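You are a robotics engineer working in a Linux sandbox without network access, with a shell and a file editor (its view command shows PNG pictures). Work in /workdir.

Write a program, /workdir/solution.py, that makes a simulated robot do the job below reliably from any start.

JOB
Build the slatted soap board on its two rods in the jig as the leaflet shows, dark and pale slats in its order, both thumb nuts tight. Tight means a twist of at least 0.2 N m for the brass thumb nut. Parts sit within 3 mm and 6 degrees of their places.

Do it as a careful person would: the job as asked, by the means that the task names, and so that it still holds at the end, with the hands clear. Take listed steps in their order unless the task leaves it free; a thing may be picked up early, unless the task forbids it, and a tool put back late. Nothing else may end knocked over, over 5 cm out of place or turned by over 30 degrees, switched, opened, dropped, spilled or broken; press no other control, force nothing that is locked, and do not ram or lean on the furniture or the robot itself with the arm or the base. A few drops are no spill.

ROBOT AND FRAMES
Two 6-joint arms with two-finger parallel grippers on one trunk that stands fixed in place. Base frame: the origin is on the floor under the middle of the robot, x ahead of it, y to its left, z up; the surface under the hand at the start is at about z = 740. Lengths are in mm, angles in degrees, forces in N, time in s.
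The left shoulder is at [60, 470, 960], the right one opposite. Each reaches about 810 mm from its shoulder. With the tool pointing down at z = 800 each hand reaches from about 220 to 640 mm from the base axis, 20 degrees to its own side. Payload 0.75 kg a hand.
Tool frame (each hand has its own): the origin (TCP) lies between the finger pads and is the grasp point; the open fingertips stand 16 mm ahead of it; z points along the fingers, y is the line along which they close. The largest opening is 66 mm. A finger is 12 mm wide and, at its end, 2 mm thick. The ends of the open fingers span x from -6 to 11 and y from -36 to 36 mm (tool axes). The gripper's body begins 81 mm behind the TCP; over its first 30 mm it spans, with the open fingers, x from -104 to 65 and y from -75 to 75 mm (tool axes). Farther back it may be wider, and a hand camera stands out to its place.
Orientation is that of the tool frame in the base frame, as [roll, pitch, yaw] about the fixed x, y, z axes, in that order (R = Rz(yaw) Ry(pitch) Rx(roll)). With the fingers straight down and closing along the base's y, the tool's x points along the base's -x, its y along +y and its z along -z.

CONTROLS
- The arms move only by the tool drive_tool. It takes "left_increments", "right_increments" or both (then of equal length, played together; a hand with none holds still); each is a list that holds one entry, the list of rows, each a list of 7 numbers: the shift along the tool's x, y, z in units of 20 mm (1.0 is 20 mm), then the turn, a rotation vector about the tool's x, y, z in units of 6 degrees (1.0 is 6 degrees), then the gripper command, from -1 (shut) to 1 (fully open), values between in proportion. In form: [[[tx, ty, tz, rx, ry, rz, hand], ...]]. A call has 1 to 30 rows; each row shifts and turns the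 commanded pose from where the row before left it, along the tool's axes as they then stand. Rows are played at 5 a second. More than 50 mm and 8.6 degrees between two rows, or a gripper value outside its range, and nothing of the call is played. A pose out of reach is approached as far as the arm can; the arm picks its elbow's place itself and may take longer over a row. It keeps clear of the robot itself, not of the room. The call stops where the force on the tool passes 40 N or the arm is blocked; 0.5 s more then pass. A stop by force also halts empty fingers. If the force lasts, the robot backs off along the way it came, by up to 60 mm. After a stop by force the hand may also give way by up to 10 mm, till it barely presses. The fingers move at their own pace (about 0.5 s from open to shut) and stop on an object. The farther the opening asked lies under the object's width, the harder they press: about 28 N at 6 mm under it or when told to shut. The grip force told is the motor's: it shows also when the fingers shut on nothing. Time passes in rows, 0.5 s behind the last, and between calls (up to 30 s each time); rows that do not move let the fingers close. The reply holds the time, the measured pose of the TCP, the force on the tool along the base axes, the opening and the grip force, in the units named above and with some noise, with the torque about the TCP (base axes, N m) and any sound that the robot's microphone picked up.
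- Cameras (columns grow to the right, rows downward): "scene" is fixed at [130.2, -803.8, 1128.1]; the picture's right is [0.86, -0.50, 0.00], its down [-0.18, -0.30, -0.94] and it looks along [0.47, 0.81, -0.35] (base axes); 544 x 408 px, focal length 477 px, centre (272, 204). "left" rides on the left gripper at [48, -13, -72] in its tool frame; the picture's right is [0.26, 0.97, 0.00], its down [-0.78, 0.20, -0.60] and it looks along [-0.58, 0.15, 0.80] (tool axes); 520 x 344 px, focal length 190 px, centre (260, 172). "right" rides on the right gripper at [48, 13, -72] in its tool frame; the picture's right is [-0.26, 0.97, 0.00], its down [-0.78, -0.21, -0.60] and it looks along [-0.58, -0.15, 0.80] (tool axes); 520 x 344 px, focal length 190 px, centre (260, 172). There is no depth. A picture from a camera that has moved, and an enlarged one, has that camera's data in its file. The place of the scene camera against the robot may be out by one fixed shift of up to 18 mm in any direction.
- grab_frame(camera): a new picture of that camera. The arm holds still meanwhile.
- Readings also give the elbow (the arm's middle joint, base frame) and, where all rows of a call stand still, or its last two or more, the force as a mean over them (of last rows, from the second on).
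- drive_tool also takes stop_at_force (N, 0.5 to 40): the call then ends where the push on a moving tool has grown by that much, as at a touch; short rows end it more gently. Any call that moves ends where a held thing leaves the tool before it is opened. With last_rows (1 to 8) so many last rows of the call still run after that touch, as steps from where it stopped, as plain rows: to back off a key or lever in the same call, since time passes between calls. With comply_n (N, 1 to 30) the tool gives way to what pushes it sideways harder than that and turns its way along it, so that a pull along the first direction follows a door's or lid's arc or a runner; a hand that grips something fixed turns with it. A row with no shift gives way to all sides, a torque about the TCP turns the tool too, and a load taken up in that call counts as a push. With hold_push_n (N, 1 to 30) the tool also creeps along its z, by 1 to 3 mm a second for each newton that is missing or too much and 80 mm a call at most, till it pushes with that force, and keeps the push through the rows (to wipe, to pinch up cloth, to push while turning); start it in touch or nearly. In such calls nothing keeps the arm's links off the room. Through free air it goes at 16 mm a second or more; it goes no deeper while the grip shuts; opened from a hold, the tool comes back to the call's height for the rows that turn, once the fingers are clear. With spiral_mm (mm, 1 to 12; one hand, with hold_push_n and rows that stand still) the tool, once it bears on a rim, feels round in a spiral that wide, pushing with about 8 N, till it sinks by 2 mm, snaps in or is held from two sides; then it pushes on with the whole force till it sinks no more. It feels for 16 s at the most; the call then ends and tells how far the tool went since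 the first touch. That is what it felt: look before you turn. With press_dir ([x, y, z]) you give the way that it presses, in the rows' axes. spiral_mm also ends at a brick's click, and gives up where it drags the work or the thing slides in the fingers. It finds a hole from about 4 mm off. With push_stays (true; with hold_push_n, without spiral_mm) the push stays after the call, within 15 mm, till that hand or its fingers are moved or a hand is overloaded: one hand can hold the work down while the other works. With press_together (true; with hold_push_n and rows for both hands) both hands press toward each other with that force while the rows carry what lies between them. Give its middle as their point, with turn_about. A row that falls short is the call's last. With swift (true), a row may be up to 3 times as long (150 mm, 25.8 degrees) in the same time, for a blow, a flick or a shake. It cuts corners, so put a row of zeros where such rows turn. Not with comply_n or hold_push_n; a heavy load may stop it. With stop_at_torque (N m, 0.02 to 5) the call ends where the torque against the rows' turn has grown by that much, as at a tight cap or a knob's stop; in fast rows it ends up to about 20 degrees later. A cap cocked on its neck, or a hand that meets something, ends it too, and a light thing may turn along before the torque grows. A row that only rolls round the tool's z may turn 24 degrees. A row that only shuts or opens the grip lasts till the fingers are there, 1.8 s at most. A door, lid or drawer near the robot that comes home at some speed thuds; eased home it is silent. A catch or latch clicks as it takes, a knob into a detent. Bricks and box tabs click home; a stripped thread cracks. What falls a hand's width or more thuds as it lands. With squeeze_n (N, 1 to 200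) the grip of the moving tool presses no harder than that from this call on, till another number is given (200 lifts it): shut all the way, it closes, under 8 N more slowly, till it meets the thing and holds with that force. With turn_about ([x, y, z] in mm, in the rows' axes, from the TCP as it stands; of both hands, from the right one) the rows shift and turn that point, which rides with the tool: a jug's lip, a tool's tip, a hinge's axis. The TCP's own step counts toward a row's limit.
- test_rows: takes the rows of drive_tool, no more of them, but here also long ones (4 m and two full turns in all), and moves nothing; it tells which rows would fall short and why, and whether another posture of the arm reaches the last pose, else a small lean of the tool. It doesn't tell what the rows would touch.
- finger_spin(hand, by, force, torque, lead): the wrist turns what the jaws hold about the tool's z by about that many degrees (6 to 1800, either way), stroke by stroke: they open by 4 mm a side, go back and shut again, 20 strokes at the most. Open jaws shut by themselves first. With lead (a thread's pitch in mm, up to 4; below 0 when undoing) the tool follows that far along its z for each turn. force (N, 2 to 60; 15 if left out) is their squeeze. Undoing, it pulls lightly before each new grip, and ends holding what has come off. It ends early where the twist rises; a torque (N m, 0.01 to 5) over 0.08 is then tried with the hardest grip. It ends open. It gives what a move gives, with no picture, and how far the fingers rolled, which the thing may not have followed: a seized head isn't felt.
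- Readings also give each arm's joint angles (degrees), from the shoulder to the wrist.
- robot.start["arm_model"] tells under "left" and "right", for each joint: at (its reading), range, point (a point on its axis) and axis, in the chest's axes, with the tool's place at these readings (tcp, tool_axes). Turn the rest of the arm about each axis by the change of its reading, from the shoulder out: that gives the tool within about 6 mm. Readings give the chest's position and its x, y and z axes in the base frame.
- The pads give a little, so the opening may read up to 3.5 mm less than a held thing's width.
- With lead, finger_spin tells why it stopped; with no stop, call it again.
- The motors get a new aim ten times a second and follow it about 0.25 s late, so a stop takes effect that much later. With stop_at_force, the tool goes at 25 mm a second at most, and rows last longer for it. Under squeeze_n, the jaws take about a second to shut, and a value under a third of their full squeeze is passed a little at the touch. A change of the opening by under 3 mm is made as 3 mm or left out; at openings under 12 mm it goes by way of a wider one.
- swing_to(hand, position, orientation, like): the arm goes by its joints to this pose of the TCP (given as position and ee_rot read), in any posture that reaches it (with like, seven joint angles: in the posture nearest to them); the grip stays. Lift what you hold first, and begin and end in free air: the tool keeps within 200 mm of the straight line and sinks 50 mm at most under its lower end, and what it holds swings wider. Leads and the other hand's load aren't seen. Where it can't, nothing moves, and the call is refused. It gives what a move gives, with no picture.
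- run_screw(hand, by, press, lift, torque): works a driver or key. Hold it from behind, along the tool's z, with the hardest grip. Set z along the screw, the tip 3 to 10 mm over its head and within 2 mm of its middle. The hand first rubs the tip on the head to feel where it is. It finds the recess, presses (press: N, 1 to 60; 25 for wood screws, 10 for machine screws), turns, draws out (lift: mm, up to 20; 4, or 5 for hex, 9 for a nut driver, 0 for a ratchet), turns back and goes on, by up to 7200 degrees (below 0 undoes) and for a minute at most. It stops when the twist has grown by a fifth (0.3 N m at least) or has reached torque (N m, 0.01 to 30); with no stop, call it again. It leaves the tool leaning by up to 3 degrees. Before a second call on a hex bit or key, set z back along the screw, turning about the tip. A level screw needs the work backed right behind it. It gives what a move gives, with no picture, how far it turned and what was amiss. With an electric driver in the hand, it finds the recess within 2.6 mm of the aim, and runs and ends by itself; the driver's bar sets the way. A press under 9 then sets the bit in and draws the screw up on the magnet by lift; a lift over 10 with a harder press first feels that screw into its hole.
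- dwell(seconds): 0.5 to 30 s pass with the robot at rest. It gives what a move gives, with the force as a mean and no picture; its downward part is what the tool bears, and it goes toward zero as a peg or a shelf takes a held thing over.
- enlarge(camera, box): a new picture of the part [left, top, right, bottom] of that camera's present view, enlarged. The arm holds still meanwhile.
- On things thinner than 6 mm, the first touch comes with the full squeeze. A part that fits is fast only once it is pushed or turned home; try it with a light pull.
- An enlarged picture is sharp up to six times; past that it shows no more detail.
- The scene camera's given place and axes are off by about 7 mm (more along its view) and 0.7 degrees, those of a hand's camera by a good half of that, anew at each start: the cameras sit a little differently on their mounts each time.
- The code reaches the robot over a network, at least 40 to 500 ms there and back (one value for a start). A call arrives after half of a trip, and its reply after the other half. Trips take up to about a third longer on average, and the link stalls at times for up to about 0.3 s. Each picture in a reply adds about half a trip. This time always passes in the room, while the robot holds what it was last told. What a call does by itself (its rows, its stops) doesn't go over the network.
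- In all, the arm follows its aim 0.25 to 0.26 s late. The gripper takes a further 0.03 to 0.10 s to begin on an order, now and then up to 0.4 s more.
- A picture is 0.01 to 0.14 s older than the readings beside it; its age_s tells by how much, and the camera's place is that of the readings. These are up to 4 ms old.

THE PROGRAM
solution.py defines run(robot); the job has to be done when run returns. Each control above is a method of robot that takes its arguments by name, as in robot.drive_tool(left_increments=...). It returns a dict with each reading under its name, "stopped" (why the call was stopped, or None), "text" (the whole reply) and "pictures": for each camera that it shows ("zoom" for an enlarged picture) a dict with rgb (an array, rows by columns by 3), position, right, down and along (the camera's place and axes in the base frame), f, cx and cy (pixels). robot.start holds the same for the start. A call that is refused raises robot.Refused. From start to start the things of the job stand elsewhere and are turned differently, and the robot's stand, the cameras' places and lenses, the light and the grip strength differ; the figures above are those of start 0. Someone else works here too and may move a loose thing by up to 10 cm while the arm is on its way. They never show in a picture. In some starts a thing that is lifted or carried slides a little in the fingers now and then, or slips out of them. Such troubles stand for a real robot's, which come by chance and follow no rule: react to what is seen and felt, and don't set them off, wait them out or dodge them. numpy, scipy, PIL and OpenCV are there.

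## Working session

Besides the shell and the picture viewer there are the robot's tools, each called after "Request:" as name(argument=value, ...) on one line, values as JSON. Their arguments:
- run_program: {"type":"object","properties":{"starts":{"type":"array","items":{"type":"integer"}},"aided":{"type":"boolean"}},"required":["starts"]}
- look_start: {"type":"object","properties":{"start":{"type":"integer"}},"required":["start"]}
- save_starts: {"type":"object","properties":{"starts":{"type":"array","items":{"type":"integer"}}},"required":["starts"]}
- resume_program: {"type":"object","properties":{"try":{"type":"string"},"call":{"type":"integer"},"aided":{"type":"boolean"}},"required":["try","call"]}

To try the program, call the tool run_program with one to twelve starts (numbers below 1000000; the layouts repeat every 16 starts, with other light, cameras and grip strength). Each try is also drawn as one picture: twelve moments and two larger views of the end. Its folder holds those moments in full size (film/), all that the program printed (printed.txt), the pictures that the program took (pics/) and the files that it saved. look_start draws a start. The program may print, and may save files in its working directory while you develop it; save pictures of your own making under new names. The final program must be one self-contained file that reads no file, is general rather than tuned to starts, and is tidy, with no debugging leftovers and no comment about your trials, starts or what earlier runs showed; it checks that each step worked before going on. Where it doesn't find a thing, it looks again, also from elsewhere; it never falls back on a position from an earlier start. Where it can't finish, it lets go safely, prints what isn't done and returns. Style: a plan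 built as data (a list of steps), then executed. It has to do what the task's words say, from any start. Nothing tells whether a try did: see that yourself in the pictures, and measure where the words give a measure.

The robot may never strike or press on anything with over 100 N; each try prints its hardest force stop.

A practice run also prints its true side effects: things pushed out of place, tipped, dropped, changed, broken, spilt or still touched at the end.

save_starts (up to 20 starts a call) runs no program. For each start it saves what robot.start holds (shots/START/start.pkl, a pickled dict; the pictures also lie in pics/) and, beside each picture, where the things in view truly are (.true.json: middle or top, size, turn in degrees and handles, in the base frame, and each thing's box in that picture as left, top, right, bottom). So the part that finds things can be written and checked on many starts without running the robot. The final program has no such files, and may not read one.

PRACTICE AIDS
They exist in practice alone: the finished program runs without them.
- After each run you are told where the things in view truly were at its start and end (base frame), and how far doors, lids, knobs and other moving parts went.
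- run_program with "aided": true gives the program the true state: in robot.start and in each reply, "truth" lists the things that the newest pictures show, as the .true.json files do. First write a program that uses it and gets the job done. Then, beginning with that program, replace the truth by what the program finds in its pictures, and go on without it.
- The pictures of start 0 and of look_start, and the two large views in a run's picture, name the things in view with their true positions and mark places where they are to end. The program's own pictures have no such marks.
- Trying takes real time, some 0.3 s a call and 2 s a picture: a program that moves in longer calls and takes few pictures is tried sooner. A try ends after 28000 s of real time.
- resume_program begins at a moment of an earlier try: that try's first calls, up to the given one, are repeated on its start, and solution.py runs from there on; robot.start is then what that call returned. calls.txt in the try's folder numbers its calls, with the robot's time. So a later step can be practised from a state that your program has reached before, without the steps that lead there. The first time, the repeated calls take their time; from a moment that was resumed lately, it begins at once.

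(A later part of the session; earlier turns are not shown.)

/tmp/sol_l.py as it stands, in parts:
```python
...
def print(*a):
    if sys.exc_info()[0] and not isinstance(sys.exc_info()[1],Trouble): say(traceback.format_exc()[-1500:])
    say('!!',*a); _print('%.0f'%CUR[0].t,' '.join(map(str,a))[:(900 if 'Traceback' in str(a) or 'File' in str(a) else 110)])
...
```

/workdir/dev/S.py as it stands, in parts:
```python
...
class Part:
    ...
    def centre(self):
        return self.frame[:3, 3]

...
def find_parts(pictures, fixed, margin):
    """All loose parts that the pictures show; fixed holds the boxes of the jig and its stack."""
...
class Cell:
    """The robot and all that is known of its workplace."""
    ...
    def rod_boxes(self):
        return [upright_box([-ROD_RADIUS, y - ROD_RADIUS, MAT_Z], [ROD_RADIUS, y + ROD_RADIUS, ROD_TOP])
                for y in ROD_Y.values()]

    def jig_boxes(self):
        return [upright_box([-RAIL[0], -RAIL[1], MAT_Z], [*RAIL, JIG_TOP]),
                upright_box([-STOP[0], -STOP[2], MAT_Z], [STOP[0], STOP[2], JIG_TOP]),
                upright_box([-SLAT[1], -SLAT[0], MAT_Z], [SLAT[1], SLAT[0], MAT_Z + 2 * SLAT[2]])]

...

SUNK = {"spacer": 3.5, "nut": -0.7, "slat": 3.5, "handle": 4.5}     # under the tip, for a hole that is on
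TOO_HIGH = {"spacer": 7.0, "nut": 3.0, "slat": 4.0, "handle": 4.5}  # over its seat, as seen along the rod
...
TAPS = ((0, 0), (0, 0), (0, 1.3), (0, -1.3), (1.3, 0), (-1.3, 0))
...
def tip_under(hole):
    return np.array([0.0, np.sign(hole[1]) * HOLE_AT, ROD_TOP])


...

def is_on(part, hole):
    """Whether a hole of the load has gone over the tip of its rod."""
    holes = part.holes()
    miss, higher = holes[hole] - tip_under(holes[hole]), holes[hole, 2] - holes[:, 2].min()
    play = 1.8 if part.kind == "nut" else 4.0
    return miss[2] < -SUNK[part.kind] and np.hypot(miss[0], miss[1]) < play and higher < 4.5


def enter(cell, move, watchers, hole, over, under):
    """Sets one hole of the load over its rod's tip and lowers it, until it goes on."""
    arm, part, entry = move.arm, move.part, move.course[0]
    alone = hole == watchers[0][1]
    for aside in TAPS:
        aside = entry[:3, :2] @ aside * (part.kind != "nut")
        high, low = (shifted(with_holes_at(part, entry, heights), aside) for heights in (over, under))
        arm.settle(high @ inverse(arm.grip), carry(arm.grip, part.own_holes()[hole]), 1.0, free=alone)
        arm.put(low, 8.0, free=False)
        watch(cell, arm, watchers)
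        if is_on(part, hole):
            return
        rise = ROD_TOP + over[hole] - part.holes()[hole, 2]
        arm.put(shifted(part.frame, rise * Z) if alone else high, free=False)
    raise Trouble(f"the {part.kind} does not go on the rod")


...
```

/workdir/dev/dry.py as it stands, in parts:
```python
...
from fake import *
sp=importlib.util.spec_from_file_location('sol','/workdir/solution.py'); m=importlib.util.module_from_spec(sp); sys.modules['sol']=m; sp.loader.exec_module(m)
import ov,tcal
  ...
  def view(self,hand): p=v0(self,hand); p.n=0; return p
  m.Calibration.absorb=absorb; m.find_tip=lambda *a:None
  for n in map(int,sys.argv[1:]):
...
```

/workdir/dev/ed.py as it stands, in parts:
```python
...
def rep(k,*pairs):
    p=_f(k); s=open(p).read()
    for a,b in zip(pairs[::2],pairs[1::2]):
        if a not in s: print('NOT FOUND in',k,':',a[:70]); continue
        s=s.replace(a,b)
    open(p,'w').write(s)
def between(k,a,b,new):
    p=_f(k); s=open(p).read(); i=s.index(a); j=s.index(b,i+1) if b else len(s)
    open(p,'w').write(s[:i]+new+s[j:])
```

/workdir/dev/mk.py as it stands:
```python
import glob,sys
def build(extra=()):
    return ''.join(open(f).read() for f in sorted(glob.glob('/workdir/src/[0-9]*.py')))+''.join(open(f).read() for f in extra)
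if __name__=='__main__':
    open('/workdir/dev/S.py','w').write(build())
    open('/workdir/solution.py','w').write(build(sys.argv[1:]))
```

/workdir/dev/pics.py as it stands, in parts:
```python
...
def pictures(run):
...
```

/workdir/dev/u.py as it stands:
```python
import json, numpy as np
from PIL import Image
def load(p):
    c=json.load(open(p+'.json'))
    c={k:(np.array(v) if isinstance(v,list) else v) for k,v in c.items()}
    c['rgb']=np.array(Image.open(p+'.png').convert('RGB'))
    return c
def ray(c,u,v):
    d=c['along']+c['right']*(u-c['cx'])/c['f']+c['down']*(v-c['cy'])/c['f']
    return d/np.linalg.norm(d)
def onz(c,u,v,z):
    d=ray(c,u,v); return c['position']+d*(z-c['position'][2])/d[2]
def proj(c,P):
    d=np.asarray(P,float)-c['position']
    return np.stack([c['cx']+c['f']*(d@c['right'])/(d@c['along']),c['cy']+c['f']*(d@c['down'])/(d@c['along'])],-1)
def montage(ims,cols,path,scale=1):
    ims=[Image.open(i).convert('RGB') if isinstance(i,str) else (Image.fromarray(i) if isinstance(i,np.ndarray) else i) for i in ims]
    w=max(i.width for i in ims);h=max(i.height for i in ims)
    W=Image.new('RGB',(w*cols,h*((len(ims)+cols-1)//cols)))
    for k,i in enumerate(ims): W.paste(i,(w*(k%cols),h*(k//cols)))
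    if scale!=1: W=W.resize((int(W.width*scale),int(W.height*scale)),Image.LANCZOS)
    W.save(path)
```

View /workdir/runs/033_start8/film.png

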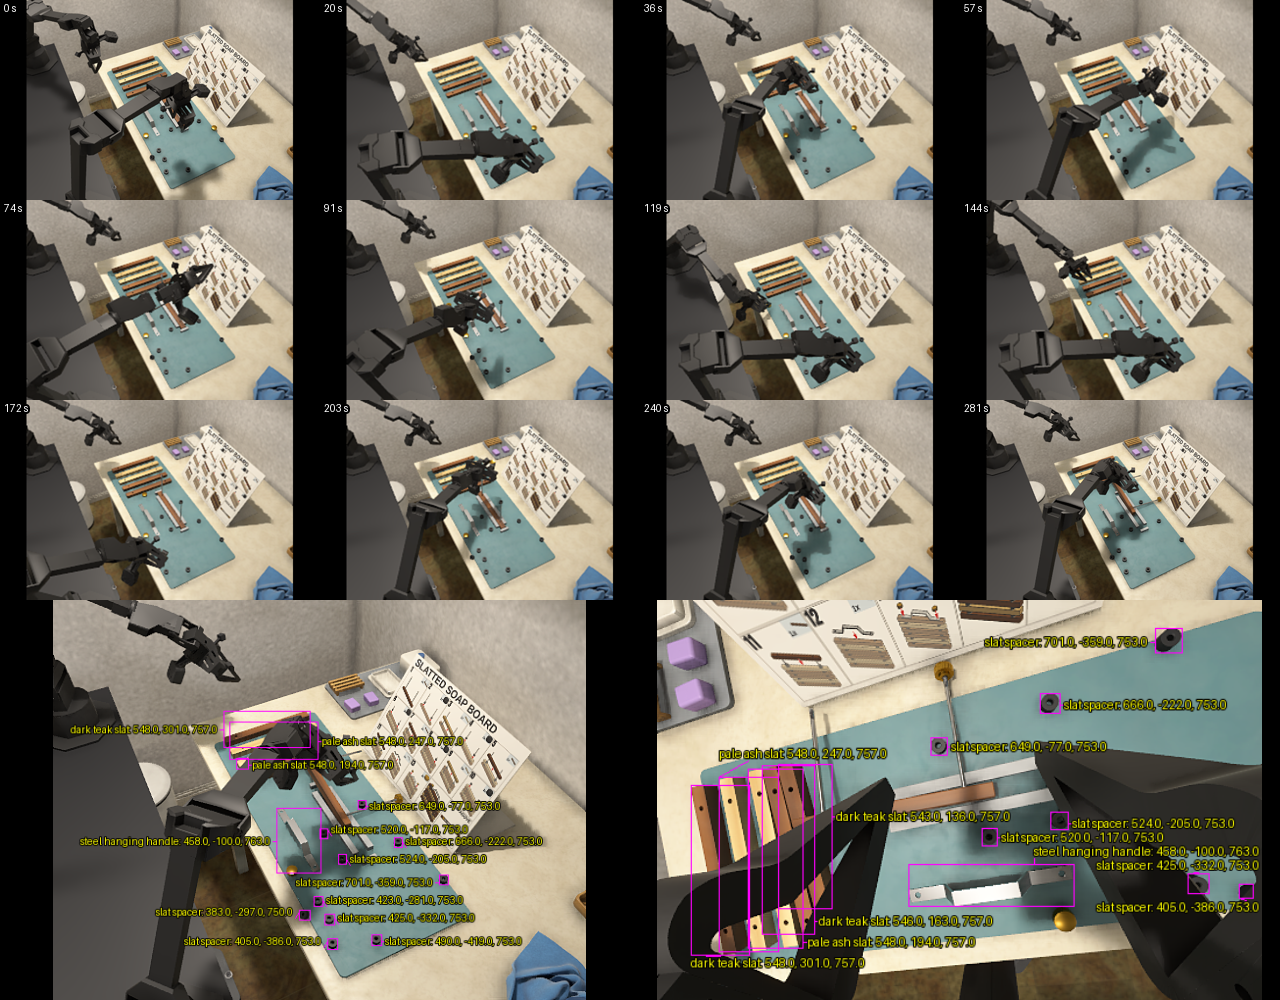

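```bash
cd /workdir/runs; for d in 022_* 025_* 027_* 032_start1 032_start11 033_*; do echo "$d: $(grep -E 'grip nut|rests nut|does not go' $d/log.txt | sed -E 's/.*holes \[\[(.*)\]\]/(\1)/; s/.*rests nut (True|False) ([0-9.]+) \[\[(.*)\]\]/R:\1[\3]/' | grep -v -E '^\(-?[0-9]{2,3}\.' | head -14 | tr '\n' ' ' | cut -c1-330)"; done; python3 - <<'E'
import pickle,numpy as np
L=pickle.load(open('/workdir/runs/033_start8/log.pkl','rb'))[0]
for n,(name,k,r) in enumerate(L,1):
    if 110<=n<=139 and name=='drive_tool': print(n,r['right_position'],np.round(r['right_contact_force']).tolist(),end=' | ')
E
cd ../dev; python3 - <<'E'
import u,glob,os
from PIL import Image,ImageDraw
fs=sorted(glob.glob('/workdir/runs/033_start8/pics/*.png'),key=lambda f:int(os.path.basename(f).split('_')[0]))
z=[f for f in fs if 'zoom' in f][-7:]; ims=[]
for f in z[:2]+z[3:4]+z[-3:]:
    im=Image.open(f).convert('RGB').resize((520,344)); ImageDraw.Draw(im).text((4,4),os.path.basename(f),fill=(255,0,0)); ims.append(im)
u.montage(ims,3,'m.png')
E
```

```text
022_start1009: 
022_start1010: (7.4, -23.8, 12.9) (-0.0, -0.3, -0.2) R:True[-0.4, -0.3, 0.2] R:True[0.4, -0.4, 0.3] R:True[-0.7, -0.1, -0.6] (0.4, 0.3, -1.1) R:True[-0.0, 0.2, -0.7] R:True[0.4, -0.2, -0.5] R:True[-0.0, 0.8, -0.9] 
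022_start1012: (5.6, -24.1, 11.3) (1.0, -0.4, 0.4) R:True[0.2, -0.1, -0.6] R:True[0.8, -0.1, 0.9] R:True[-0.3, 0.2, -0.9] (-0.9, 0.3, -1.3) R:True[-0.6, -0.0, -0.7] R:True[-0.4, -0.2, -0.4] R:True[-0.2, 0.3, -0.8] 
022_start1014: 
025_start1015: (0.3, -0.1, -1.5) R:True[-0.5, -0.7, -0.2] R:True[0.2, -0.8, 0.4] R:True[-1.4, -1.1, -0.0] 
025_start1016: (0.4, -26.9, 14.4) (0.1, -0.5, 3.7) (0.5, -0.2, -0.1) R:True[-0.3, -0.1, -0.7] R:True[-0.2, -0.1, -1.0] R:True[-0.1, -1.0, -0.7] (1.5, -0.5, -1.0) R:True[0.5, -0.1, -0.7] R:True[-0.1, 0.4, -0.6] R:True[-0.0, 1.2, -1.2] R:True[-0.4, -0.1, -0.8] R:True[-0.5, 0.3, -0.9] 
025_start1017: (5.2, -26.6, 9.4) (0.9, -0.4, -1.6) R:True[0.6, 0.2, -0.5] R:True[0.8, -0.2, 0.5] R:True[-0.4, -0.6, -0.8] (0.7, 0.0, -1.6) R:True[0.3, -0.1, -0.5] R:True[0.9, 0.0, -0.6] R:True[0.6, 0.7, -1.3] R:True[0.2, 0.1, 1.0] R:True[-0.5, -0.1, -0.8] 
025_start1019: 
027_start2007: 
027_start2011: (7.2, -28.3, 11.7) (1.0, 0.1, -1.4) R:True[0.5, -0.1, -0.5] R:True[0.3, -0.2, -0.8] R:True[-0.2, -1.0, -0.9] (-1.2, -0.2, -1.0) R:True[-0.3, 0.2, -0.3] R:True[-0.3, -0.4, -0.1] R:True[0.2, 0.8, -0.7] R:True[-0.5, -0.3, -1.3] R:True[-0.3, -0.2, -0.8] 
027_start2013: (6.8, -28.5, 9.0) (1.0, -0.1, 0.3) R:True[0.0, 0.1, -0.4] R:True[1.0, -0.1, 1.9] R:True[-0.2, -0.8, -1.1] (0.4, 0.9, -1.3) R:True[-0.5, 0.6, -0.5] R:True[-0.4, 0.6, -0.5] R:True[0.3, 0.1, -1.1] R:True[0.4, -0.8, 1.7] R:True[-0.5, -0.6, -1.1] 
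027_start2015: (1.2, -0.5, 0.4) R:True[0.1, -0.4, -0.1] R:True[0.9, -0.9, 1.1] R:True[-0.6, -0.5, -0.8] (2.0, 0.2, -1.0) (1.8, -0.2, -1.3) (0.5, -0.2, -1.2) R:True[0.1, -0.1, -0.5] R:True[0.2, -0.4, -0.3] R:True[0.4, 0.1, -1.0] R:True[0.4, -0.7, 0.7] R:True[-1.2, -0.1, -0.0] 
032_start1: (-0.3, -0.6, -1.7) R:True[-0.7, -1.0, -0.8] 
032_start11: (2.1, -0.3, -0.2) (2.6, -0.5, -0.3) (3.2, -0.5, 0.0) (2.7, -0.4, 0.0) (2.1, -0.7, -0.4) (1.2, -0.6, -0.7) R:True[0.3, -1.0, -0.6] 
033_start2: (1.5, 0.0, -1.4) R:True[-0.2, -0.8, -0.7] 
033_start4: (1.0, 0.0, -1.3) R:True[0.1, -0.1, 0.0] 
033_start7: (1.0, -0.6, -1.5) R:True[-0.4, -1.4, -0.7] 
033_start8: (1.8, -0.3, 0.1) (2.3, -0.4, 0.5) (2.2, -0.1, 0.7) (1.9, -0.2, 0.6) (3.5, 0.2, 1.0) (2.6, 0.1, 1.1) 245 #138 !! put a thumb nut on the right rod: the nut does not go on the rod 
110 [576.2, -196.2, 935.1] [-3.0, -2.0, -4.0] | 111 [578.1, -197.6, 931.4] [0.0, 1.0, 1.0] | 113 [578.2, -196.8, 933.9] [3.0, 3.0, -2.0] | 114 [576.0, -196.0, 934.1] [-8.0, -5.0, -5.0] | 115 [576.7, -196.2, 935.1] [4.0, 3.0, -1.0] | 116 [578.9, -197.4, 931.3] [1.0, 1.0, -0.0] | 118 [578.2, -197.2, 931.9] [4.0, 4.0, -3.0] | 119 [575.9, -196.4, 933.0] [-4.0, -2.0, -4.0] | 120 [576.2, -196.4, 933.5] [-5.0, -3.0, -5.0] | 121 [578.7, -197.2, 931.4] [2.0, 2.0, 2.0] | 123 [578.9, -196.8, 933.3] [8.0, 7.0, -0.0] | 124 [576.5, -196.3, 934.0] [2.0, 1.0, -4.0] | 125 [578.5, -197.4, 931.3] [-1.0, -1.0, -1.0] | 127 [579.0, -196.8, 933.6] [7.0, 4.0, -2.0] | 128 [576.0, -196.0, 933.2] [-4.0, -2.0, -5.0] | 129 [576.2, -196.0, 934.7] [-3.0, -2.0, -4.0] | 130 [576.7, -196.0, 935.4] [-6.0, -4.0, -5.0] | 131 [580.0, -197.5, 931.5] [1.0, 1.0, 0.0] | 133 [580.6, -196.7, 933.1] [3.0, 2.0, -4.0] | 134 [576.3, -196.0, 933.6] [-3.0, -1.0, -5.0] | 135 [577.0, -196.2, 935.0] [1.0, 1.0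, -2.0] | 136 [579.2, -197.1, 931.6] [0.0, 1.0, 0.0] | 138 [580.3, -197.0, 934.5] [10.0, 7.0, -0.0] | 139 [481.7, -29.1, 846.3] [8.0, 10.0, -5.0] | 
```

View /workdir/dev/m.png

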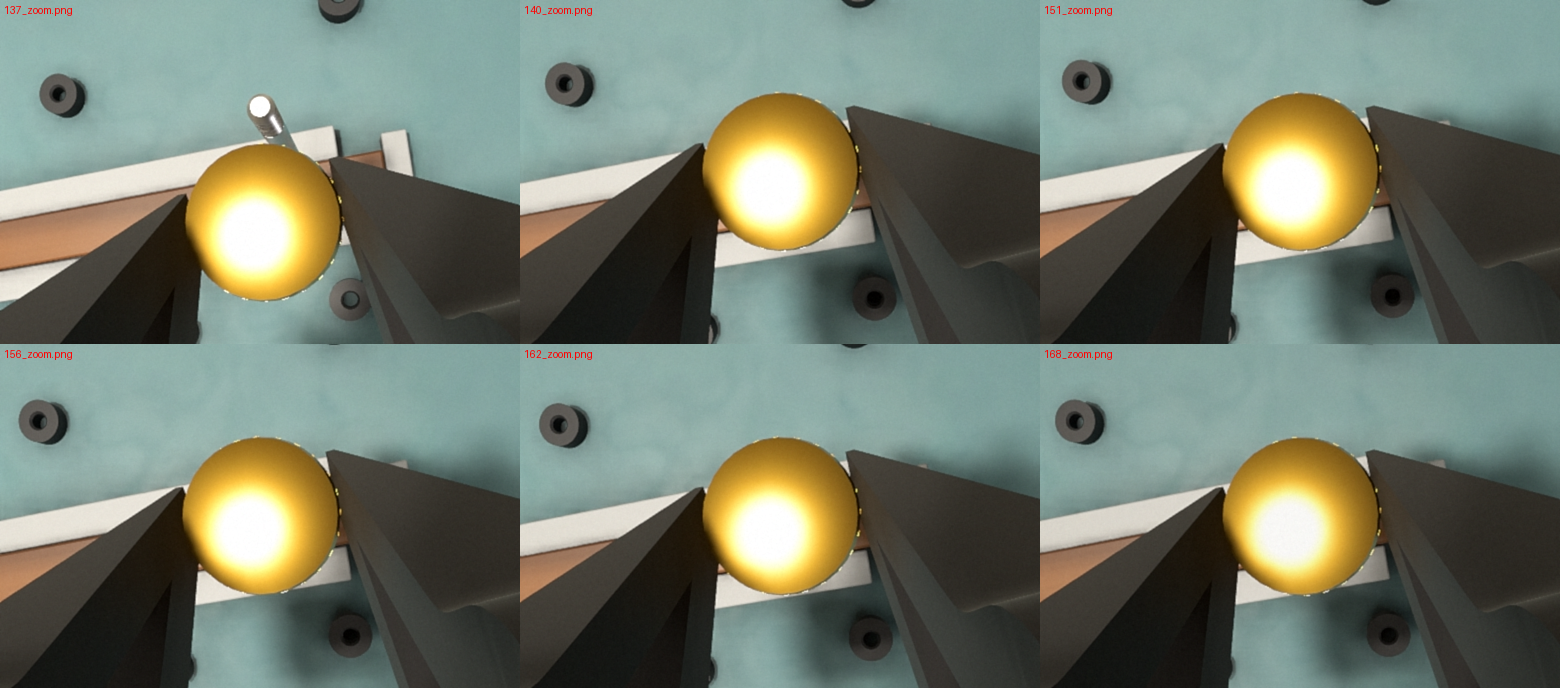

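```bash
cd /workdir/dev; python3 - <<'E'
from ed import *
rep('80','''SUNK = {"spacer": 3.5, "nut": -0.7, "slat": 3.5, "handle": 4.5}     # under''','''SUNK = {"spacer": 3.5, "nut": -1.6, "slat": 3.5, "handle": 4.5}     # under''')
between('80','def is_on(','def enter(','''def is_on(part, hole, repeated=False):
    """Whether a hole of the load has gone over the tip of its rod.

    A nut sinks too little to tell by that, so it has to sit squarely, unless it has stopped at the
    tip repeatedly: it then takes the rod along.
    """
    holes = part.holes()
    miss, higher = holes[hole] - tip_under(holes[hole]), holes[hole, 2] - holes[:, 2].min()
    sunk, play = (-0.7, 1.8) if part.kind == "nut" and not repeated else (SUNK[part.kind], 4.0)
    return miss[2] < -sunk and np.hypot(miss[0], miss[1]) < play and higher < 4.5


''')
rep('80','    for aside in TAPS:\n','    for count, aside in enumerate(TAPS):\n','        if is_on(part, hole):\n            return\n        rise','        if is_on(part, hole, count >= 2):\n            return\n        rise')
E
python3 mk.py logrobot.py full.py; cp ../solution.py /tmp/logged_new.py; sed -e 's#/workdir/solution.py#/tmp/logged_new.py#' -e 's/m.Calibration.absorb=absorb;/m.Calibration.absorb=absorb; m.shows_holes=lambda *a:True;/' dry.py > dry2.py
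cat > t_reg.py <<'E'
from pics import *
import S,importlib.util,sys
sp=importlib.util.spec_from_file_location('old','/tmp/solution_029.py'); old=importlib.util.module_from_spec(sp); sys.modules['old']=old; sp.loader.exec_module(old)
for run in sys.argv[1:]:
    P=pictures('../runs/'+run)[:7]; fixed=Cell.jig_boxes(None)+Cell.rod_boxes(None)
    for p in P: p.blockers=fixed
    for margin in (120,):
        a,b=[[(p.kind,p.faint,p.centre.round(),p.frame[2,2]) for p in m.find_parts(P,fixed,margin)] for m in (old,S)]
        same=lambda x,y:x[:2]==y[:2] and np.linalg.norm(x[2]-y[2])<3 and abs(x[3]-y[3])<.1
        print(run,margin,len(a),len(b),'old only',[x for x in a if not any(same(x,y) for y in b)],'new only',[x for x in b if not any(same(x,y) for y in a)],flush=True)
E
python3 mk.py logrobot.py full.py inj2.py
(OMP_NUM_THREADS=1 nohup python3 dry2.py 0 6 10 1 > /tmp/dry_new.txt 2>&1 &) ; (OMP_NUM_THREADS=1 nohup python3 t_reg.py 031_start1 031_start4 031_start8 031_start11 033_start2 033_start7 026_start0 026_start6 026_start1015 026_start1019 021_start10 > /tmp/reg.txt 2>&1 &) ; sleep 3; cat /tmp/reg.txt /tmp/dry_new.txt
```

```text
(no output)
```

Request:
run_program(starts=[8,11,6,9])

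```text
start 8: the program ran to its end; ended at 165 s after 92 calls; force stops 0; side effects: none; picture: runs/034_start8/film.png
truly, at the start (base frame, mm): slat spacer middle [524.0, -205.0, 753.0], turned -51.0 degrees; slat spacer middle [382.0, -297.0, 750.0], turned -176.0 degrees; pale ash slat middle [548.0, 193.0, 757.0], turned 0.0 degrees; slat spacer middle [425.0, -332.0, 753.0], turned -40.0 degrees; slat spacer middle [666.0, -222.0, 753.0], turned 9.0 degrees; dark teak slat middle [548.0, 85.0, 757.0], turned 0.0 degrees; slat spacer middle [701.0, -359.0, 753.0], turned -148.0 degrees; slat spacer middle [423.0, -281.0, 753.0], turned -39.0 degrees; dark teak slat middle [548.0, 301.0, 757.0], turned 0.0 degrees; slat spacer middle [649.0, -77.0, 753.0], turned 89.0 degrees; slat spacer middle [490.0, -419.0, 753.0], turned 29.0 degrees; pale ash slat middle [548.0, 247.0, 757.0], turned 0.0 degrees; slat spacer middle [405.0, -386.0, 753.0], turned 80.0 degrees; slat spacer middle [520.0, -117.0, 753.0], turned -94.0 degrees; dark teak slat middle [548.0, 139.0, 757.0], turned 0.0 degrees; steel hanging handle middle [458.0, -100.0, 763.0], turned -90.0 degrees
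truly, at the end (base frame, mm): slat spacer middle [524.0, -205.0, 753.0], turned -51.0 degrees; slat spacer middle [383.0, -297.0, 750.0], turned -176.0 degrees; pale ash slat middle [548.0, 193.0, 757.0], turned 0.0 degrees; slat spacer middle [425.0, -332.0, 753.0], turned -40.0 degrees; slat spacer middle [666.0, -222.0, 753.0], turned 9.0 degrees; dark teak slat middle [548.0, 85.0, 757.0], turned 0.0 degrees; slat spacer middle [701.0, -359.0, 753.0], turned -148.0 degrees; slat spacer middle [423.0, -281.0, 753.0], turned -39.0 degrees; dark teak slat middle [548.0, 301.0, 757.0], turned 0.0 degrees; slat spacer middle [649.0, -77.0, 753.0], turned 89.0 degrees; slat spacer middle [490.0, -419.0, 753.0], turned 29.0 degrees; pale ash slat middle [548.0, 247.0, 757.0], turned 0.0 degrees; slat spacer middle [405.0, -386.0, 753.0], turned 80.0 degrees; slat spacer middle [520.0, -117.0, 753.0], turned -94.0 degrees; dark teak slat middle [548.0, 139.0, 757.0], turned 0.0 degrees; steel hanging handle middle [458.0, -100.0, 763.0], turned -90.0 degrees
62 INJECTED 140 [-160.  130.  764.]
89 nut [-167.  124.  754.] [-0. -0.  1.]
95 put a thumb nut on the right rod: the nut lies otherwise
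165 RESULT True

start 11: the program ran to its end; ended at 256 s after 111 calls; force stops 0; side effects: none; picture: runs/034_start11/film.png
truly, at the start (base frame, mm): slat spacer middle [433.0, 21.0, 753.0], turned -102.0 degrees; slat spacer middle [589.0, -323.0, 753.0], turned -56.0 degrees; pale ash slat middle [448.0, 293.0, 757.0], turned 0.0 degrees; slat spacer middle [520.0, -357.0, 753.0], turned -91.0 degrees; slat spacer middle [520.0, -71.0, 753.0], turned -41.0 degrees; dark teak slat middle [448.0, 185.0, 757.0], turned 0.0 degrees; slat spacer middle [355.0, -294.0, 753.0], turned 84.0 degrees; slat spacer middle [291.0, -220.0, 753.0], turned -86.0 degrees; dark teak slat middle [417.0, 428.0, 756.0], turned 10.0 degrees; slat spacer middle [431.0, -113.0, 753.0], turned -27.0 degrees; slat spacer middle [276.0, -27.0, 749.0], turned -87.0 degrees; pale ash slat middle [448.0, 347.0, 757.0], turned 0.0 degrees; slat spacer middle [303.0, -265.0, 753.0], turned 8.0 degrees; slat spacer middle [465.0, -168.0, 753.0], turned -176.0 degrees; dark teak slat middle [448.0, 239.0, 757.0], turned 0.0 degrees; steel hanging handle middle [347.0, 12.0, 763.0], turned 103.0 degrees
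truly, at the end (base frame, mm): slat spacer middle [433.0, 21.0, 753.0], turned -102.0 degrees; slat spacer middle [589.0, -323.0, 753.0], turned -56.0 degrees; pale ash slat middle [448.0, 293.0, 757.0], turned 0.0 degrees; slat spacer middle [520.0, -357.0, 753.0], turned -92.0 degrees; slat spacer middle [520.0, -71.0, 753.0], turned -41.0 degrees; dark teak slat middle [448.0, 185.0, 757.0], turned 0.0 degrees; slat spacer middle [355.0, -294.0, 753.0], turned 84.0 degrees; slat spacer middle [291.0, -220.0, 753.0], turned -86.0 degrees; dark teak slat middle [417.0, 428.0, 756.0], turned 10.0 degrees; slat spacer middle [431.0, -113.0, 753.0], turned -27.0 degrees; slat spacer middle [276.0, -27.0, 749.0], turned -87.0 degrees; pale ash slat middle [448.0, 347.0, 757.0], turned 0.0 degrees; slat spacer middle [303.0, -265.0, 753.0], turned 8.0 degrees; slat spacer middle [465.0, -168.0, 753.0], turned -176.0 degrees; dark teak slat middle [448.0, 239.0, 757.0], turned 0.0 degrees; steel hanging handle middle [347.0, 12.0, 763.0], turned 103.0 degrees
74 INJECTED 140 [-85.  55. 824.]
106 nut [-116.   18.  761.] [-1.   0.1 -0. ]
106 put a thumb nut on the right rod: no nut is to be had
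154 put a thumb nut on the right rod: no nut is to be had
185 nut [-116.   17.  762.] [-0.9  0.3  0. ]
185 put a thumb nut on the right rod: no nut is to be had
220 nut [-116.   18.  761.] [-1.   0.2 -0. ]
220 put a thumb nut on the right rod: no nut is to be had
255 nut [-117.   18.  754.] [-0. -0.  1.]
255 put a thumb nut on the right rod: no nut is to be had
255 RESULT False

start 6: the program ran to its end; ended at 274 s after 138 calls; force stops 0; side effects: none; picture: runs/034_start6/film.png
truly, at the start (base frame, mm): slat spacer middle [504.0, -247.0, 753.0], turned -162.0 degrees; slat spacer middle [706.0, -269.0, 753.0], turned -6.0 degrees; pale ash slat middle [548.0, 243.0, 757.0], turned 0.0 degrees; slat spacer middle [649.0, -404.0, 753.0], turned 151.0 degrees; dark teak slat middle [548.0, 135.0, 757.0], turned 0.0 degrees; slat spacer middle [716.0, -401.0, 749.0], turned 47.0 degrees; slat spacer middle [651.0, -321.0, 753.0], turned -120.0 degrees; dark teak slat middle [548.0, 351.0, 757.0], turned 0.0 degrees; slat spacer middle [542.0, -317.0, 753.0], turned 115.0 degrees; pale ash slat middle [548.0, 297.0, 757.0], turned 0.0 degrees; slat spacer middle [613.0, -336.0, 753.0], turned -17.0 degrees; slat spacer middle [657.0, -234.0, 753.0], turned -58.0 degrees; dark teak slat middle [548.0, 189.0, 757.0], turned 0.0 degrees; steel hanging handle middle [458.0, -50.0, 763.0], turned -90.0 degrees; brass thumb nut middle [390.0, -217.0, 755.0], turned -131.0 degrees; brass thumb nut middle [396.0, -319.0, 755.0], turned 104.0 degrees
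truly, at the end (base frame, mm): slat spacer middle [504.0, -247.0, 753.0], turned -162.0 degrees; slat spacer middle [706.0, -269.0, 753.0], turned -6.0 degrees; pale ash slat middle [548.0, 243.0, 757.0], turned 0.0 degrees; slat spacer middle [649.0, -404.0, 753.0], turned 151.0 degrees; slat spacer middle [679.0, -153.0, 753.0], turned 37.0 degrees; dark teak slat middle [548.0, 135.0, 757.0], turned 0.0 degrees; slat spacer middle [716.0, -401.0, 749.0], turned 47.0 degrees; slat spacer middle [651.0, -321.0, 753.0], turned -120.0 degrees; dark teak slat middle [548.0, 351.0, 757.0], turned 0.0 degrees; slat spacer middle [630.0, -128.0, 753.0], turned 113.0 degrees; slat spacer middle [542.0, -317.0, 753.0], turned 115.0 degrees; pale ash slat middle [548.0, 297.0, 757.0], turned 0.0 degrees; slat spacer middle [613.0, -336.0, 753.0], turned -17.0 degrees; slat spacer middle [657.0, -234.0, 753.0], turned -58.0 degrees; dark teak slat middle [548.0, 189.0, 757.0], turned 0.0 degrees; steel hanging handle middle [458.0, -50.0, 763.0], turned -90.0 degrees
63 INJECTED 140 [-160.    5.  764.]
105 put a thumb nut on the right rod: no nut is to be had
146 put a thumb nut on the right rod: no nut is to be had
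189 put a thumb nut on the right rod: no nut is to be had
230 put a thumb nut on the right rod: no nut is to be had
273 put a thumb nut on the right rod: no nut is to be had
273 RESULT False

start 9: the program ran to its end; ended at 185 s after 82 calls; force stops 0; side effects: none; picture: runs/034_start9/film.png
truly, at the start (base frame, mm): slat spacer middle [424.0, -140.0, 753.0], turned 146.0 degrees; slat spacer middle [614.0, -130.0, 750.0], turned 46.0 degrees; pale ash slat middle [448.0, 243.0, 757.0], turned 0.0 degrees; slat spacer middle [598.0, -374.0, 753.0], turned -74.0 degrees; slat spacer middle [552.0, -179.0, 753.0], turned 119.0 degrees; dark teak slat middle [432.0, 126.0, 757.0], turned 7.0 degrees; slat spacer middle [534.0, -348.0, 753.0], turned -118.0 degrees; slat spacer middle [574.0, -415.0, 750.0], turned 3.0 degrees; dark teak slat middle [448.0, 351.0, 757.0], turned 0.0 degrees; slat spacer middle [436.0, -84.0, 753.0], turned 126.0 degrees; slat spacer middle [532.0, 3.0, 753.0], turned -177.0 degrees; pale ash slat middle [448.0, 297.0, 757.0], turned 0.0 degrees; slat spacer middle [334.0, -222.0, 753.0], turned -2.0 degrees; slat spacer middle [370.0, -199.0, 753.0], turned 171.0 degrees; dark teak slat middle [448.0, 189.0, 757.0], turned 0.0 degrees; steel hanging handle middle [358.0, -50.0, 763.0], turned -90.0 degrees
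truly, at the end (base frame, mm): slat spacer middle [424.0, -140.0, 753.0], turned 146.0 degrees; slat spacer middle [614.0, -130.0, 750.0], turned 46.0 degrees; pale ash slat middle [448.0, 243.0, 757.0], turned 0.0 degrees; slat spacer middle [598.0, -374.0, 753.0], turned -74.0 degrees; slat spacer middle [552.0, -179.0, 753.0], turned 119.0 degrees; dark teak slat middle [432.0, 126.0, 757.0], turned 7.0 degrees; slat spacer middle [534.0, -348.0, 753.0], turned -118.0 degrees; slat spacer middle [574.0, -415.0, 750.0], turned 3.0 degrees; dark teak slat middle [448.0, 351.0, 757.0], turned 0.0 degrees; slat spacer middle [436.0, -84.0, 753.0], turned 126.0 degrees; slat spacer middle [532.0, 3.0, 753.0], turned -177.0 degrees; pale ash slat middle [448.0, 297.0, 757.0], turned 0.0 degrees; slat spacer middle [334.0, -222.0, 753.0], turned -1.0 degrees; slat spacer middle [370.0, -199.0, 753.0], turned 171.0 degrees; dark teak slat middle [448.0, 189.0, 757.0], turned 0.0 degrees; steel hanging handle middle [358.0, -50.0, 763.0], turned -90.0 degrees
86 INJECTED 140 [-160.    5.  824.]
132 nut [-173.  -42.  754.] [-0. -0.  1.]
184 RESULT True
```

```bash
cd /workdir/dev; python3 mk.py; python3 -m py_compile /workdir/solution.py && echo ok; wc -l /workdir/solution.py; grep -nE "pickle|open\(|imwrite|\.save\(|truth|inject|debug" /workdir/solution.py; echo ---; tail -n 30 /tmp/dry_new.txt; echo ---; cat /tmp/reg.txt | tail -n 60
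```

```text
ok
2499 /workdir/solution.py
---
    58 #28   shift to [-85. 130. 755.]
    308 #179 take spacer left [-85. 130. 753.] tilt 42 cost 0.4
    347 #200 take spacer right [  77. -269.  753.] tilt 42 cost 0.3
    465 #270 take spacer right [-149. -232.  753.] tilt 42 cost 0.3
    580 #338 take spacer right [ 141. -286.  748.] tilt 42 cost 0.5
    753 #440   strokes right 60 tilt 38
    823 #486 !! A thumb nut has taken a twist of about 0.30 N m.
    841 #494   shift to [-85.   5. 759.]
    878 #520   strokes left 60 tilt 38
    947 #566 !! A thumb nut has taken a twist of about 0.30 N m.
    947 #566   strokes right 60 tilt 38
    1034 #629 !! A thumb nut has taken a twist of about 0.30 N m.
    1038 #630 !! The soap board is built and both thumb nuts are tight.
859 A thumb nut has taken a twist of about 0.30 N m.
963 A thumb nut has taken a twist of about 0.30 N m.
1053 A thumb nut has taken a twist of about 0.30 N m.
1065 The soap board is built and both thumb nuts are tight.
start 1 t 1065.0000000000423 cpu 18.934778928756714
    41 #21 take spacer right [ 40.  -7. 753.] tilt -6 cost 4.0
    56 #28   shift to [-85. 130. 757.]
    572 #327 take spacer right [-47. -38. 753.] tilt 34 cost 0.3
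    614 #350 take spacer right [-154.  -13.  753.] tilt -38 cost 1.8
    631 #357   shift to [-85. 130. 757.]
    784 #462   strokes right 70 tilt 34
    859 #511 !! A thumb nut has taken a twist of about 0.30 N m.
    890 #530   strokes left 50 tilt 46
    963 #576 !! A thumb nut has taken a twist of about 0.30 N m.
    963 #576   strokes right 70 tilt 34
    1053 #643 !! A thumb nut has taken a twist of about 0.30 N m.
    1065 #647 !! The soap board is built and both thumb nuts are tight.
---
031_start1 120 18 18 old only [] new only []
031_start4 120 18 18 old only [] new only []
031_start8 120 18 18 old only [] new only []
031_start11 120 18 18 old only [] new only []
033_start2 120 19 19 old only [] new only []
033_start7 120 19 19 old only [] new only []
026_start0 120 18 18 old only [] new only []
026_start6 120 19 19 old only [] new only []
026_start1015 120 19 19 old only [] new only []
026_start1019 120 19 19 old only [] new only []
021_start10 120 18 18 old only [('nut', False, array([ 136., -334.,  753.]), np.float64(0.8489017808046319))] new only [('nut', False, array([ 137., -334.,  753.]), np.float64(0.3547288479034138))]
```

```bash
grep -nE "^start|soap board|Not done|not done|Traceback|Error" /tmp/dry_new.txt; pgrep -af python | head; ls /workdir/runs/034_start6 /workdir/runs/034_start6/film; ls /workdir/runs/034_start6/pics | tail -n 30; tail -n 40 /workdir/runs/034_start6/printed.txt
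```

```text
4:981 The soap board is built and both thumb nuts are tight.
5:start 0 t 980.8000000000349 cpu 17.35335874557495
14:    981 #610 !! The soap board is built and both thumb nuts are tight.
18:1049 The soap board is built and both thumb nuts are tight.
19:start 6 t 1049.4000000000449 cpu 18.268755435943604
36:    1049 #648 !! The soap board is built and both thumb nuts are tight.
40:1038 The soap board is built and both thumb nuts are tight.
41:start 10 t 1037.6000000000424 cpu 19.164140701293945
55:    1038 #630 !! The soap board is built and both thumb nuts are tight.
59:1065 The soap board is built and both thumb nuts are tight.
60:start 1 t 1065.0000000000423 cpu 18.934778928756714
72:    1065 #647 !! The soap board is built and both thumb nuts are tight.
/workdir/runs/034_start6:
band.pkl
calls.txt
film
film.png
fits.pkl
log.pkl
log.txt
pics
printed.txt
solution.py

/workdir/runs/034_start6/film:
00_0s.png
01_20s.png
02_31s.png
03_58s.png
04_78s.png
05_91s.png
06_120s.png
07_139s.png
08_173s.png
09_211s.png
10_241s.png
11_274s.png
131_right.json
131_right.png
133_right.json
133_right.png
135_right.json
135_right.png
137_right.json
137_right.png
140_right.json
140_right.png
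142_right.json
142_right.png
146_left.json
146_left.png
148_left.json
148_left.png
150_left.json
150_left.png
152_right.json
152_right.png
154_right.json
154_right.png
157_right.json
157_right.png
159_right.json
159_right.png
164_right.json
164_right.png
166_right.json
166_right.png
63 INJECTED 140 [-160.    5.  764.]
105 put a thumb nut on the right rod: no nut is to be had
146 put a thumb nut on the right rod: no nut is to be had
189 put a thumb nut on the right rod: no nut is to be had
230 put a thumb nut on the right rod: no nut is to be had
273 put a thumb nut on the right rod: no nut is to be had
273 RESULT False
```

```bash
cd /workdir; sed -n 1,60p solution.py; echo ...; tail -n 150 solution.py; echo; grep -nE "#.*(start [0-9]|trial|earlier run|try [0-9]|TODO|XXX)" solution.py
```

```text
"""Builds the slatted soap board on the two rods of its jig.

Lengths are in mm and angles in degrees.  Poses are 4 x 4 matrices in the jig's frame: its origin
lies on the floor under the middle of the jig, x points away from the robot and y along the jig.
The arms are calibrated while they work, from the edges of the mat and the jig in every picture.
"""
from contextlib import suppress
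from copy import copy
from dataclasses import dataclass
from itertools import chain, groupby, product, repeat

import cv2
import numpy as np
from scipy.spatial.transform import Rotation

# ---------------------------------------------------------------------------------------------
# Sizes of the workplace and the parts

TABLE_Z, MAT_Z, TABLE_FRONT = 740.0, 748.0, -230.0
MAT_LOW, MAT_HIGH = np.array([-190.0, -360.0]), np.array([130.0, 420.0])
RAIL = (28.0, 110.0)                    # half width and half length over both rails
STOP = (20.0, 130.3, 142.3)             # end stops: half width, inner and outer face
JIG_TOP = MAT_Z + 14.0
ROD_Y = {"right": -95.0, "left": 95.0}
ROD_RADIUS, ROD_TOP = 3.0, 915.0
SLAT = np.array([130.0, 12.0, 9.0])     # half sizes
HOLE_AT, HOLE_RADIUS = 95.0, 3.85
ROUND = {"spacer": (10.0, 5.0), "nut": (13.0, 7.0)}      # radius and half height
NUT_FACE, NUT_BORE = 12.55, 4.2         # radii of a nut's flat top and of the mouth of its bore
NUT_COLLAR = (7.7, 4.0)                 # radius and height
PITCH = 1.0
HANDLE_HALF_WIDTH, HANDLE_THICK = 9.0, 3.0
HANDLE_LINE = np.array([[-107, 3], [-56, 3], [-40.5, 31], [40.5, 31], [56, 3], [107, 3]])
HALF_WIDTH = {"spacer": 10.0, "nut": 13.0, "slat": 12.0, "handle": 9.0}
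UNDERSIDE = {"spacer": -5.0, "nut": -7.0, "slat": -9.0, "handle": 0.0}
HEIGHT = {"spacer": 10.0, "nut": 14.0, "slat": 18.0, "handle": 3.0}      # at the holes
PART_COUNT = {"slat": 5, "spacer": 10, "handle": 1, "nut": 2}
LEAFLET_FRONT = 158.0                   # it leans back from no nearer than this
CLUTTER = np.array([170.0, -280.0])     # the leaflet and the soaps stand beyond this corner
STAND_FRONT, STAND_TOP = 180.0, 835.0   # the robot's own stand, base frame
X, Y, Z = np.eye(3)
OTHER = {"left": "right", "right": "left"}


class Trouble(Exception):
    """A step went wrong and may be tried again."""


# ---------------------------------------------------------------------------------------------
# Geometry


def turn(vector):
    """Rotation matrix of a rotation vector."""
    return cv2.Rodrigues(np.radians(np.asarray(vector, float)))[0]


def turn_of(matrix):
    """Rotation vector of a rotation matrix."""
    return Rotation.from_matrix(matrix).as_rotvec(degrees=True)
...
    """The parts in their seats, in the leaflet's order."""
    parts, level, across = [], MAT_Z + HEIGHT["slat"], spin(2, 90)
    layers = [layer for shade in SLAT_ORDER for layer in (("spacer", ""), ("slat", shade))]
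    for kind, shade in layers + [("handle", ""), ("nut", "")]:
        for y in ROD_Y.values() if kind in ROUND else [0.0]:
            parts.append(Part(kind, pose([0, y, level - UNDERSIDE[kind]], across), shade))
        level += HEIGHT[kind]
    return parts


def from_jig(part):
    return np.hypot(part.centre[0], max(abs(part.centre[1]) - SLAT[0], 0))


def look_around(cell):
    cell.survey()


def bring_out(cell, part, seat, stack=None):
    """Lays a part down where it is handy for its seat; returns whether there was a way."""
    move = plan_shift(cell, part, seat.frame, stack)
    if move:
        take(cell, move)
        shift(cell, move)
        if part.kind == "nut" and part.frame[2, 2] < 0.7:
            raise Reconsider("the nut does not stand upright yet")
    return bool(move)


def clear_jig(cell):
    """Moves the parts aside that the growing stack would shut in."""
    seats = assembly()
    for part in sorted(cell.loose, key=lambda part: (cell.misgivings(part), from_jig(part))):
        if part.out_of_way or from_jig(part) > 150 or cell.misgivings(part) > 2:
            continue
        last = max(k for k, seat in enumerate(seats) if seat.kind == part.kind)
        later = copy(cell)
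        later.stack = seats[:last]
        move = plan_threading(later, part, seats[last].frame)
        if not move or (from_jig(part) < 90 and not move.handy):
            bring_out(cell, part, seats[last], later.stack)
        part.out_of_way = True


def fetch(cell, seat):
    """Takes a part for a seat; one that lies awkwardly is first laid down at a better place."""
    parts = [part for part in cell.loose if (part.kind, part.shade) == (seat.kind, seat.shade)]
    parts.sort(key=lambda part: (cell.misgivings(part), part.awkward, from_jig(part)))
    for _, alike in groupby(parts, cell.misgivings):
        moves = {}
        for part in alike:
            move = moves[part] = plan_threading(cell, part, seat.frame)
            part.awkward = not (move and move.handy)
            if not part.awkward:
                take(cell, move)
                return move
        for part, move in moves.items():
            if bring_out(cell, part, seat):
                move = plan_threading(cell, part, seat.frame)
            if move:
                take(cell, move)
                return move
    raise Missing(f"no {seat.kind} is to be had")


def fit(cell, seat):
    if cell.threaded:
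        confirm_seat(cell)
        return
    clear_jig(cell)
    if seat.kind == "nut":
        start_nut(cell, fetch(cell, seat))
    else:
        thread(cell, fetch(cell, seat), seat.frame)


def tighten(cell, seat):
    nut = min(cell.stack, key=lambda part: (part.kind != "nut", np.linalg.norm(part.centre - seat.centre)))
    turn_tight(cell, plan_strokes(cell, nut, seat.frame), seat.frame)


def retire(cell):
    for hand in cell.arms:
        cell.park(hand)


def empty_hands(cell):
    """Lays down what the hands hold and draws them back from what they have lost."""
    for arm in cell.arms.values():
        move = holds(arm) and plan_laying(cell, arm)
        if move:
            shift(cell, move)
        elif arm.load:
            let_go(arm)


@dataclass
class Step:
    text: str
    action: object
    arguments: tuple = ()
    attempts: int = 10
    vital: bool = True              # whether the later steps depend on it


def steps_for(seat):
    rod = {y: f"the {side} rod" for side, y in ROD_Y.items()}.get(seat.centre[1], "both rods")
    if seat.kind == "nut":
        return [Step(f"put a thumb nut on {rod}", fit, (seat,)),
                Step(f"turn the thumb nut on {rod} tight", tighten, (seat,), 6, False)]
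    name = f"{seat.shade} {seat.kind}".strip()
    return [Step(f"put a {name} on {rod} at {seat.centre[2]:.0f} mm", fit, (seat,))]


PLAN = [Step("find the parts", look_around),
        Step("move aside what the stack would shut in", clear_jig, (), 6, False),
        *chain(*map(steps_for, assembly())),
        Step("make sure that the first thumb nut has stayed tight", tighten, (assembly()[-2],), 6, False),
        Step("draw the hands clear", retire)]


def carry_out(cell, step):
    """Tries a step until it has worked; returns whether it has."""
    for _ in range(step.attempts):
        try:
            if cell.unsure:
                empty_hands(cell)
                cell.survey()
            step.action(cell, *step.arguments)
            return True
        except Exception as trouble:
            print(f"{step.text}: {trouble}")
            cell.unsure |= not isinstance(trouble, Reconsider)
    return False


def run(robot):
    cell, undone = Cell(robot), []
    for index, step in enumerate(PLAN):
        if carry_out(cell, step):
            continue
        if step.vital:
            undone += PLAN[index:-1]
            for ending in (empty_hands, retire):
                with suppress(Exception):
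                    ending(cell)
            break
        undone.append(step)
    print("Not done: " + "; ".join(step.text for step in undone) if undone else
          "The soap board is built and both thumb nuts are tight.")
```

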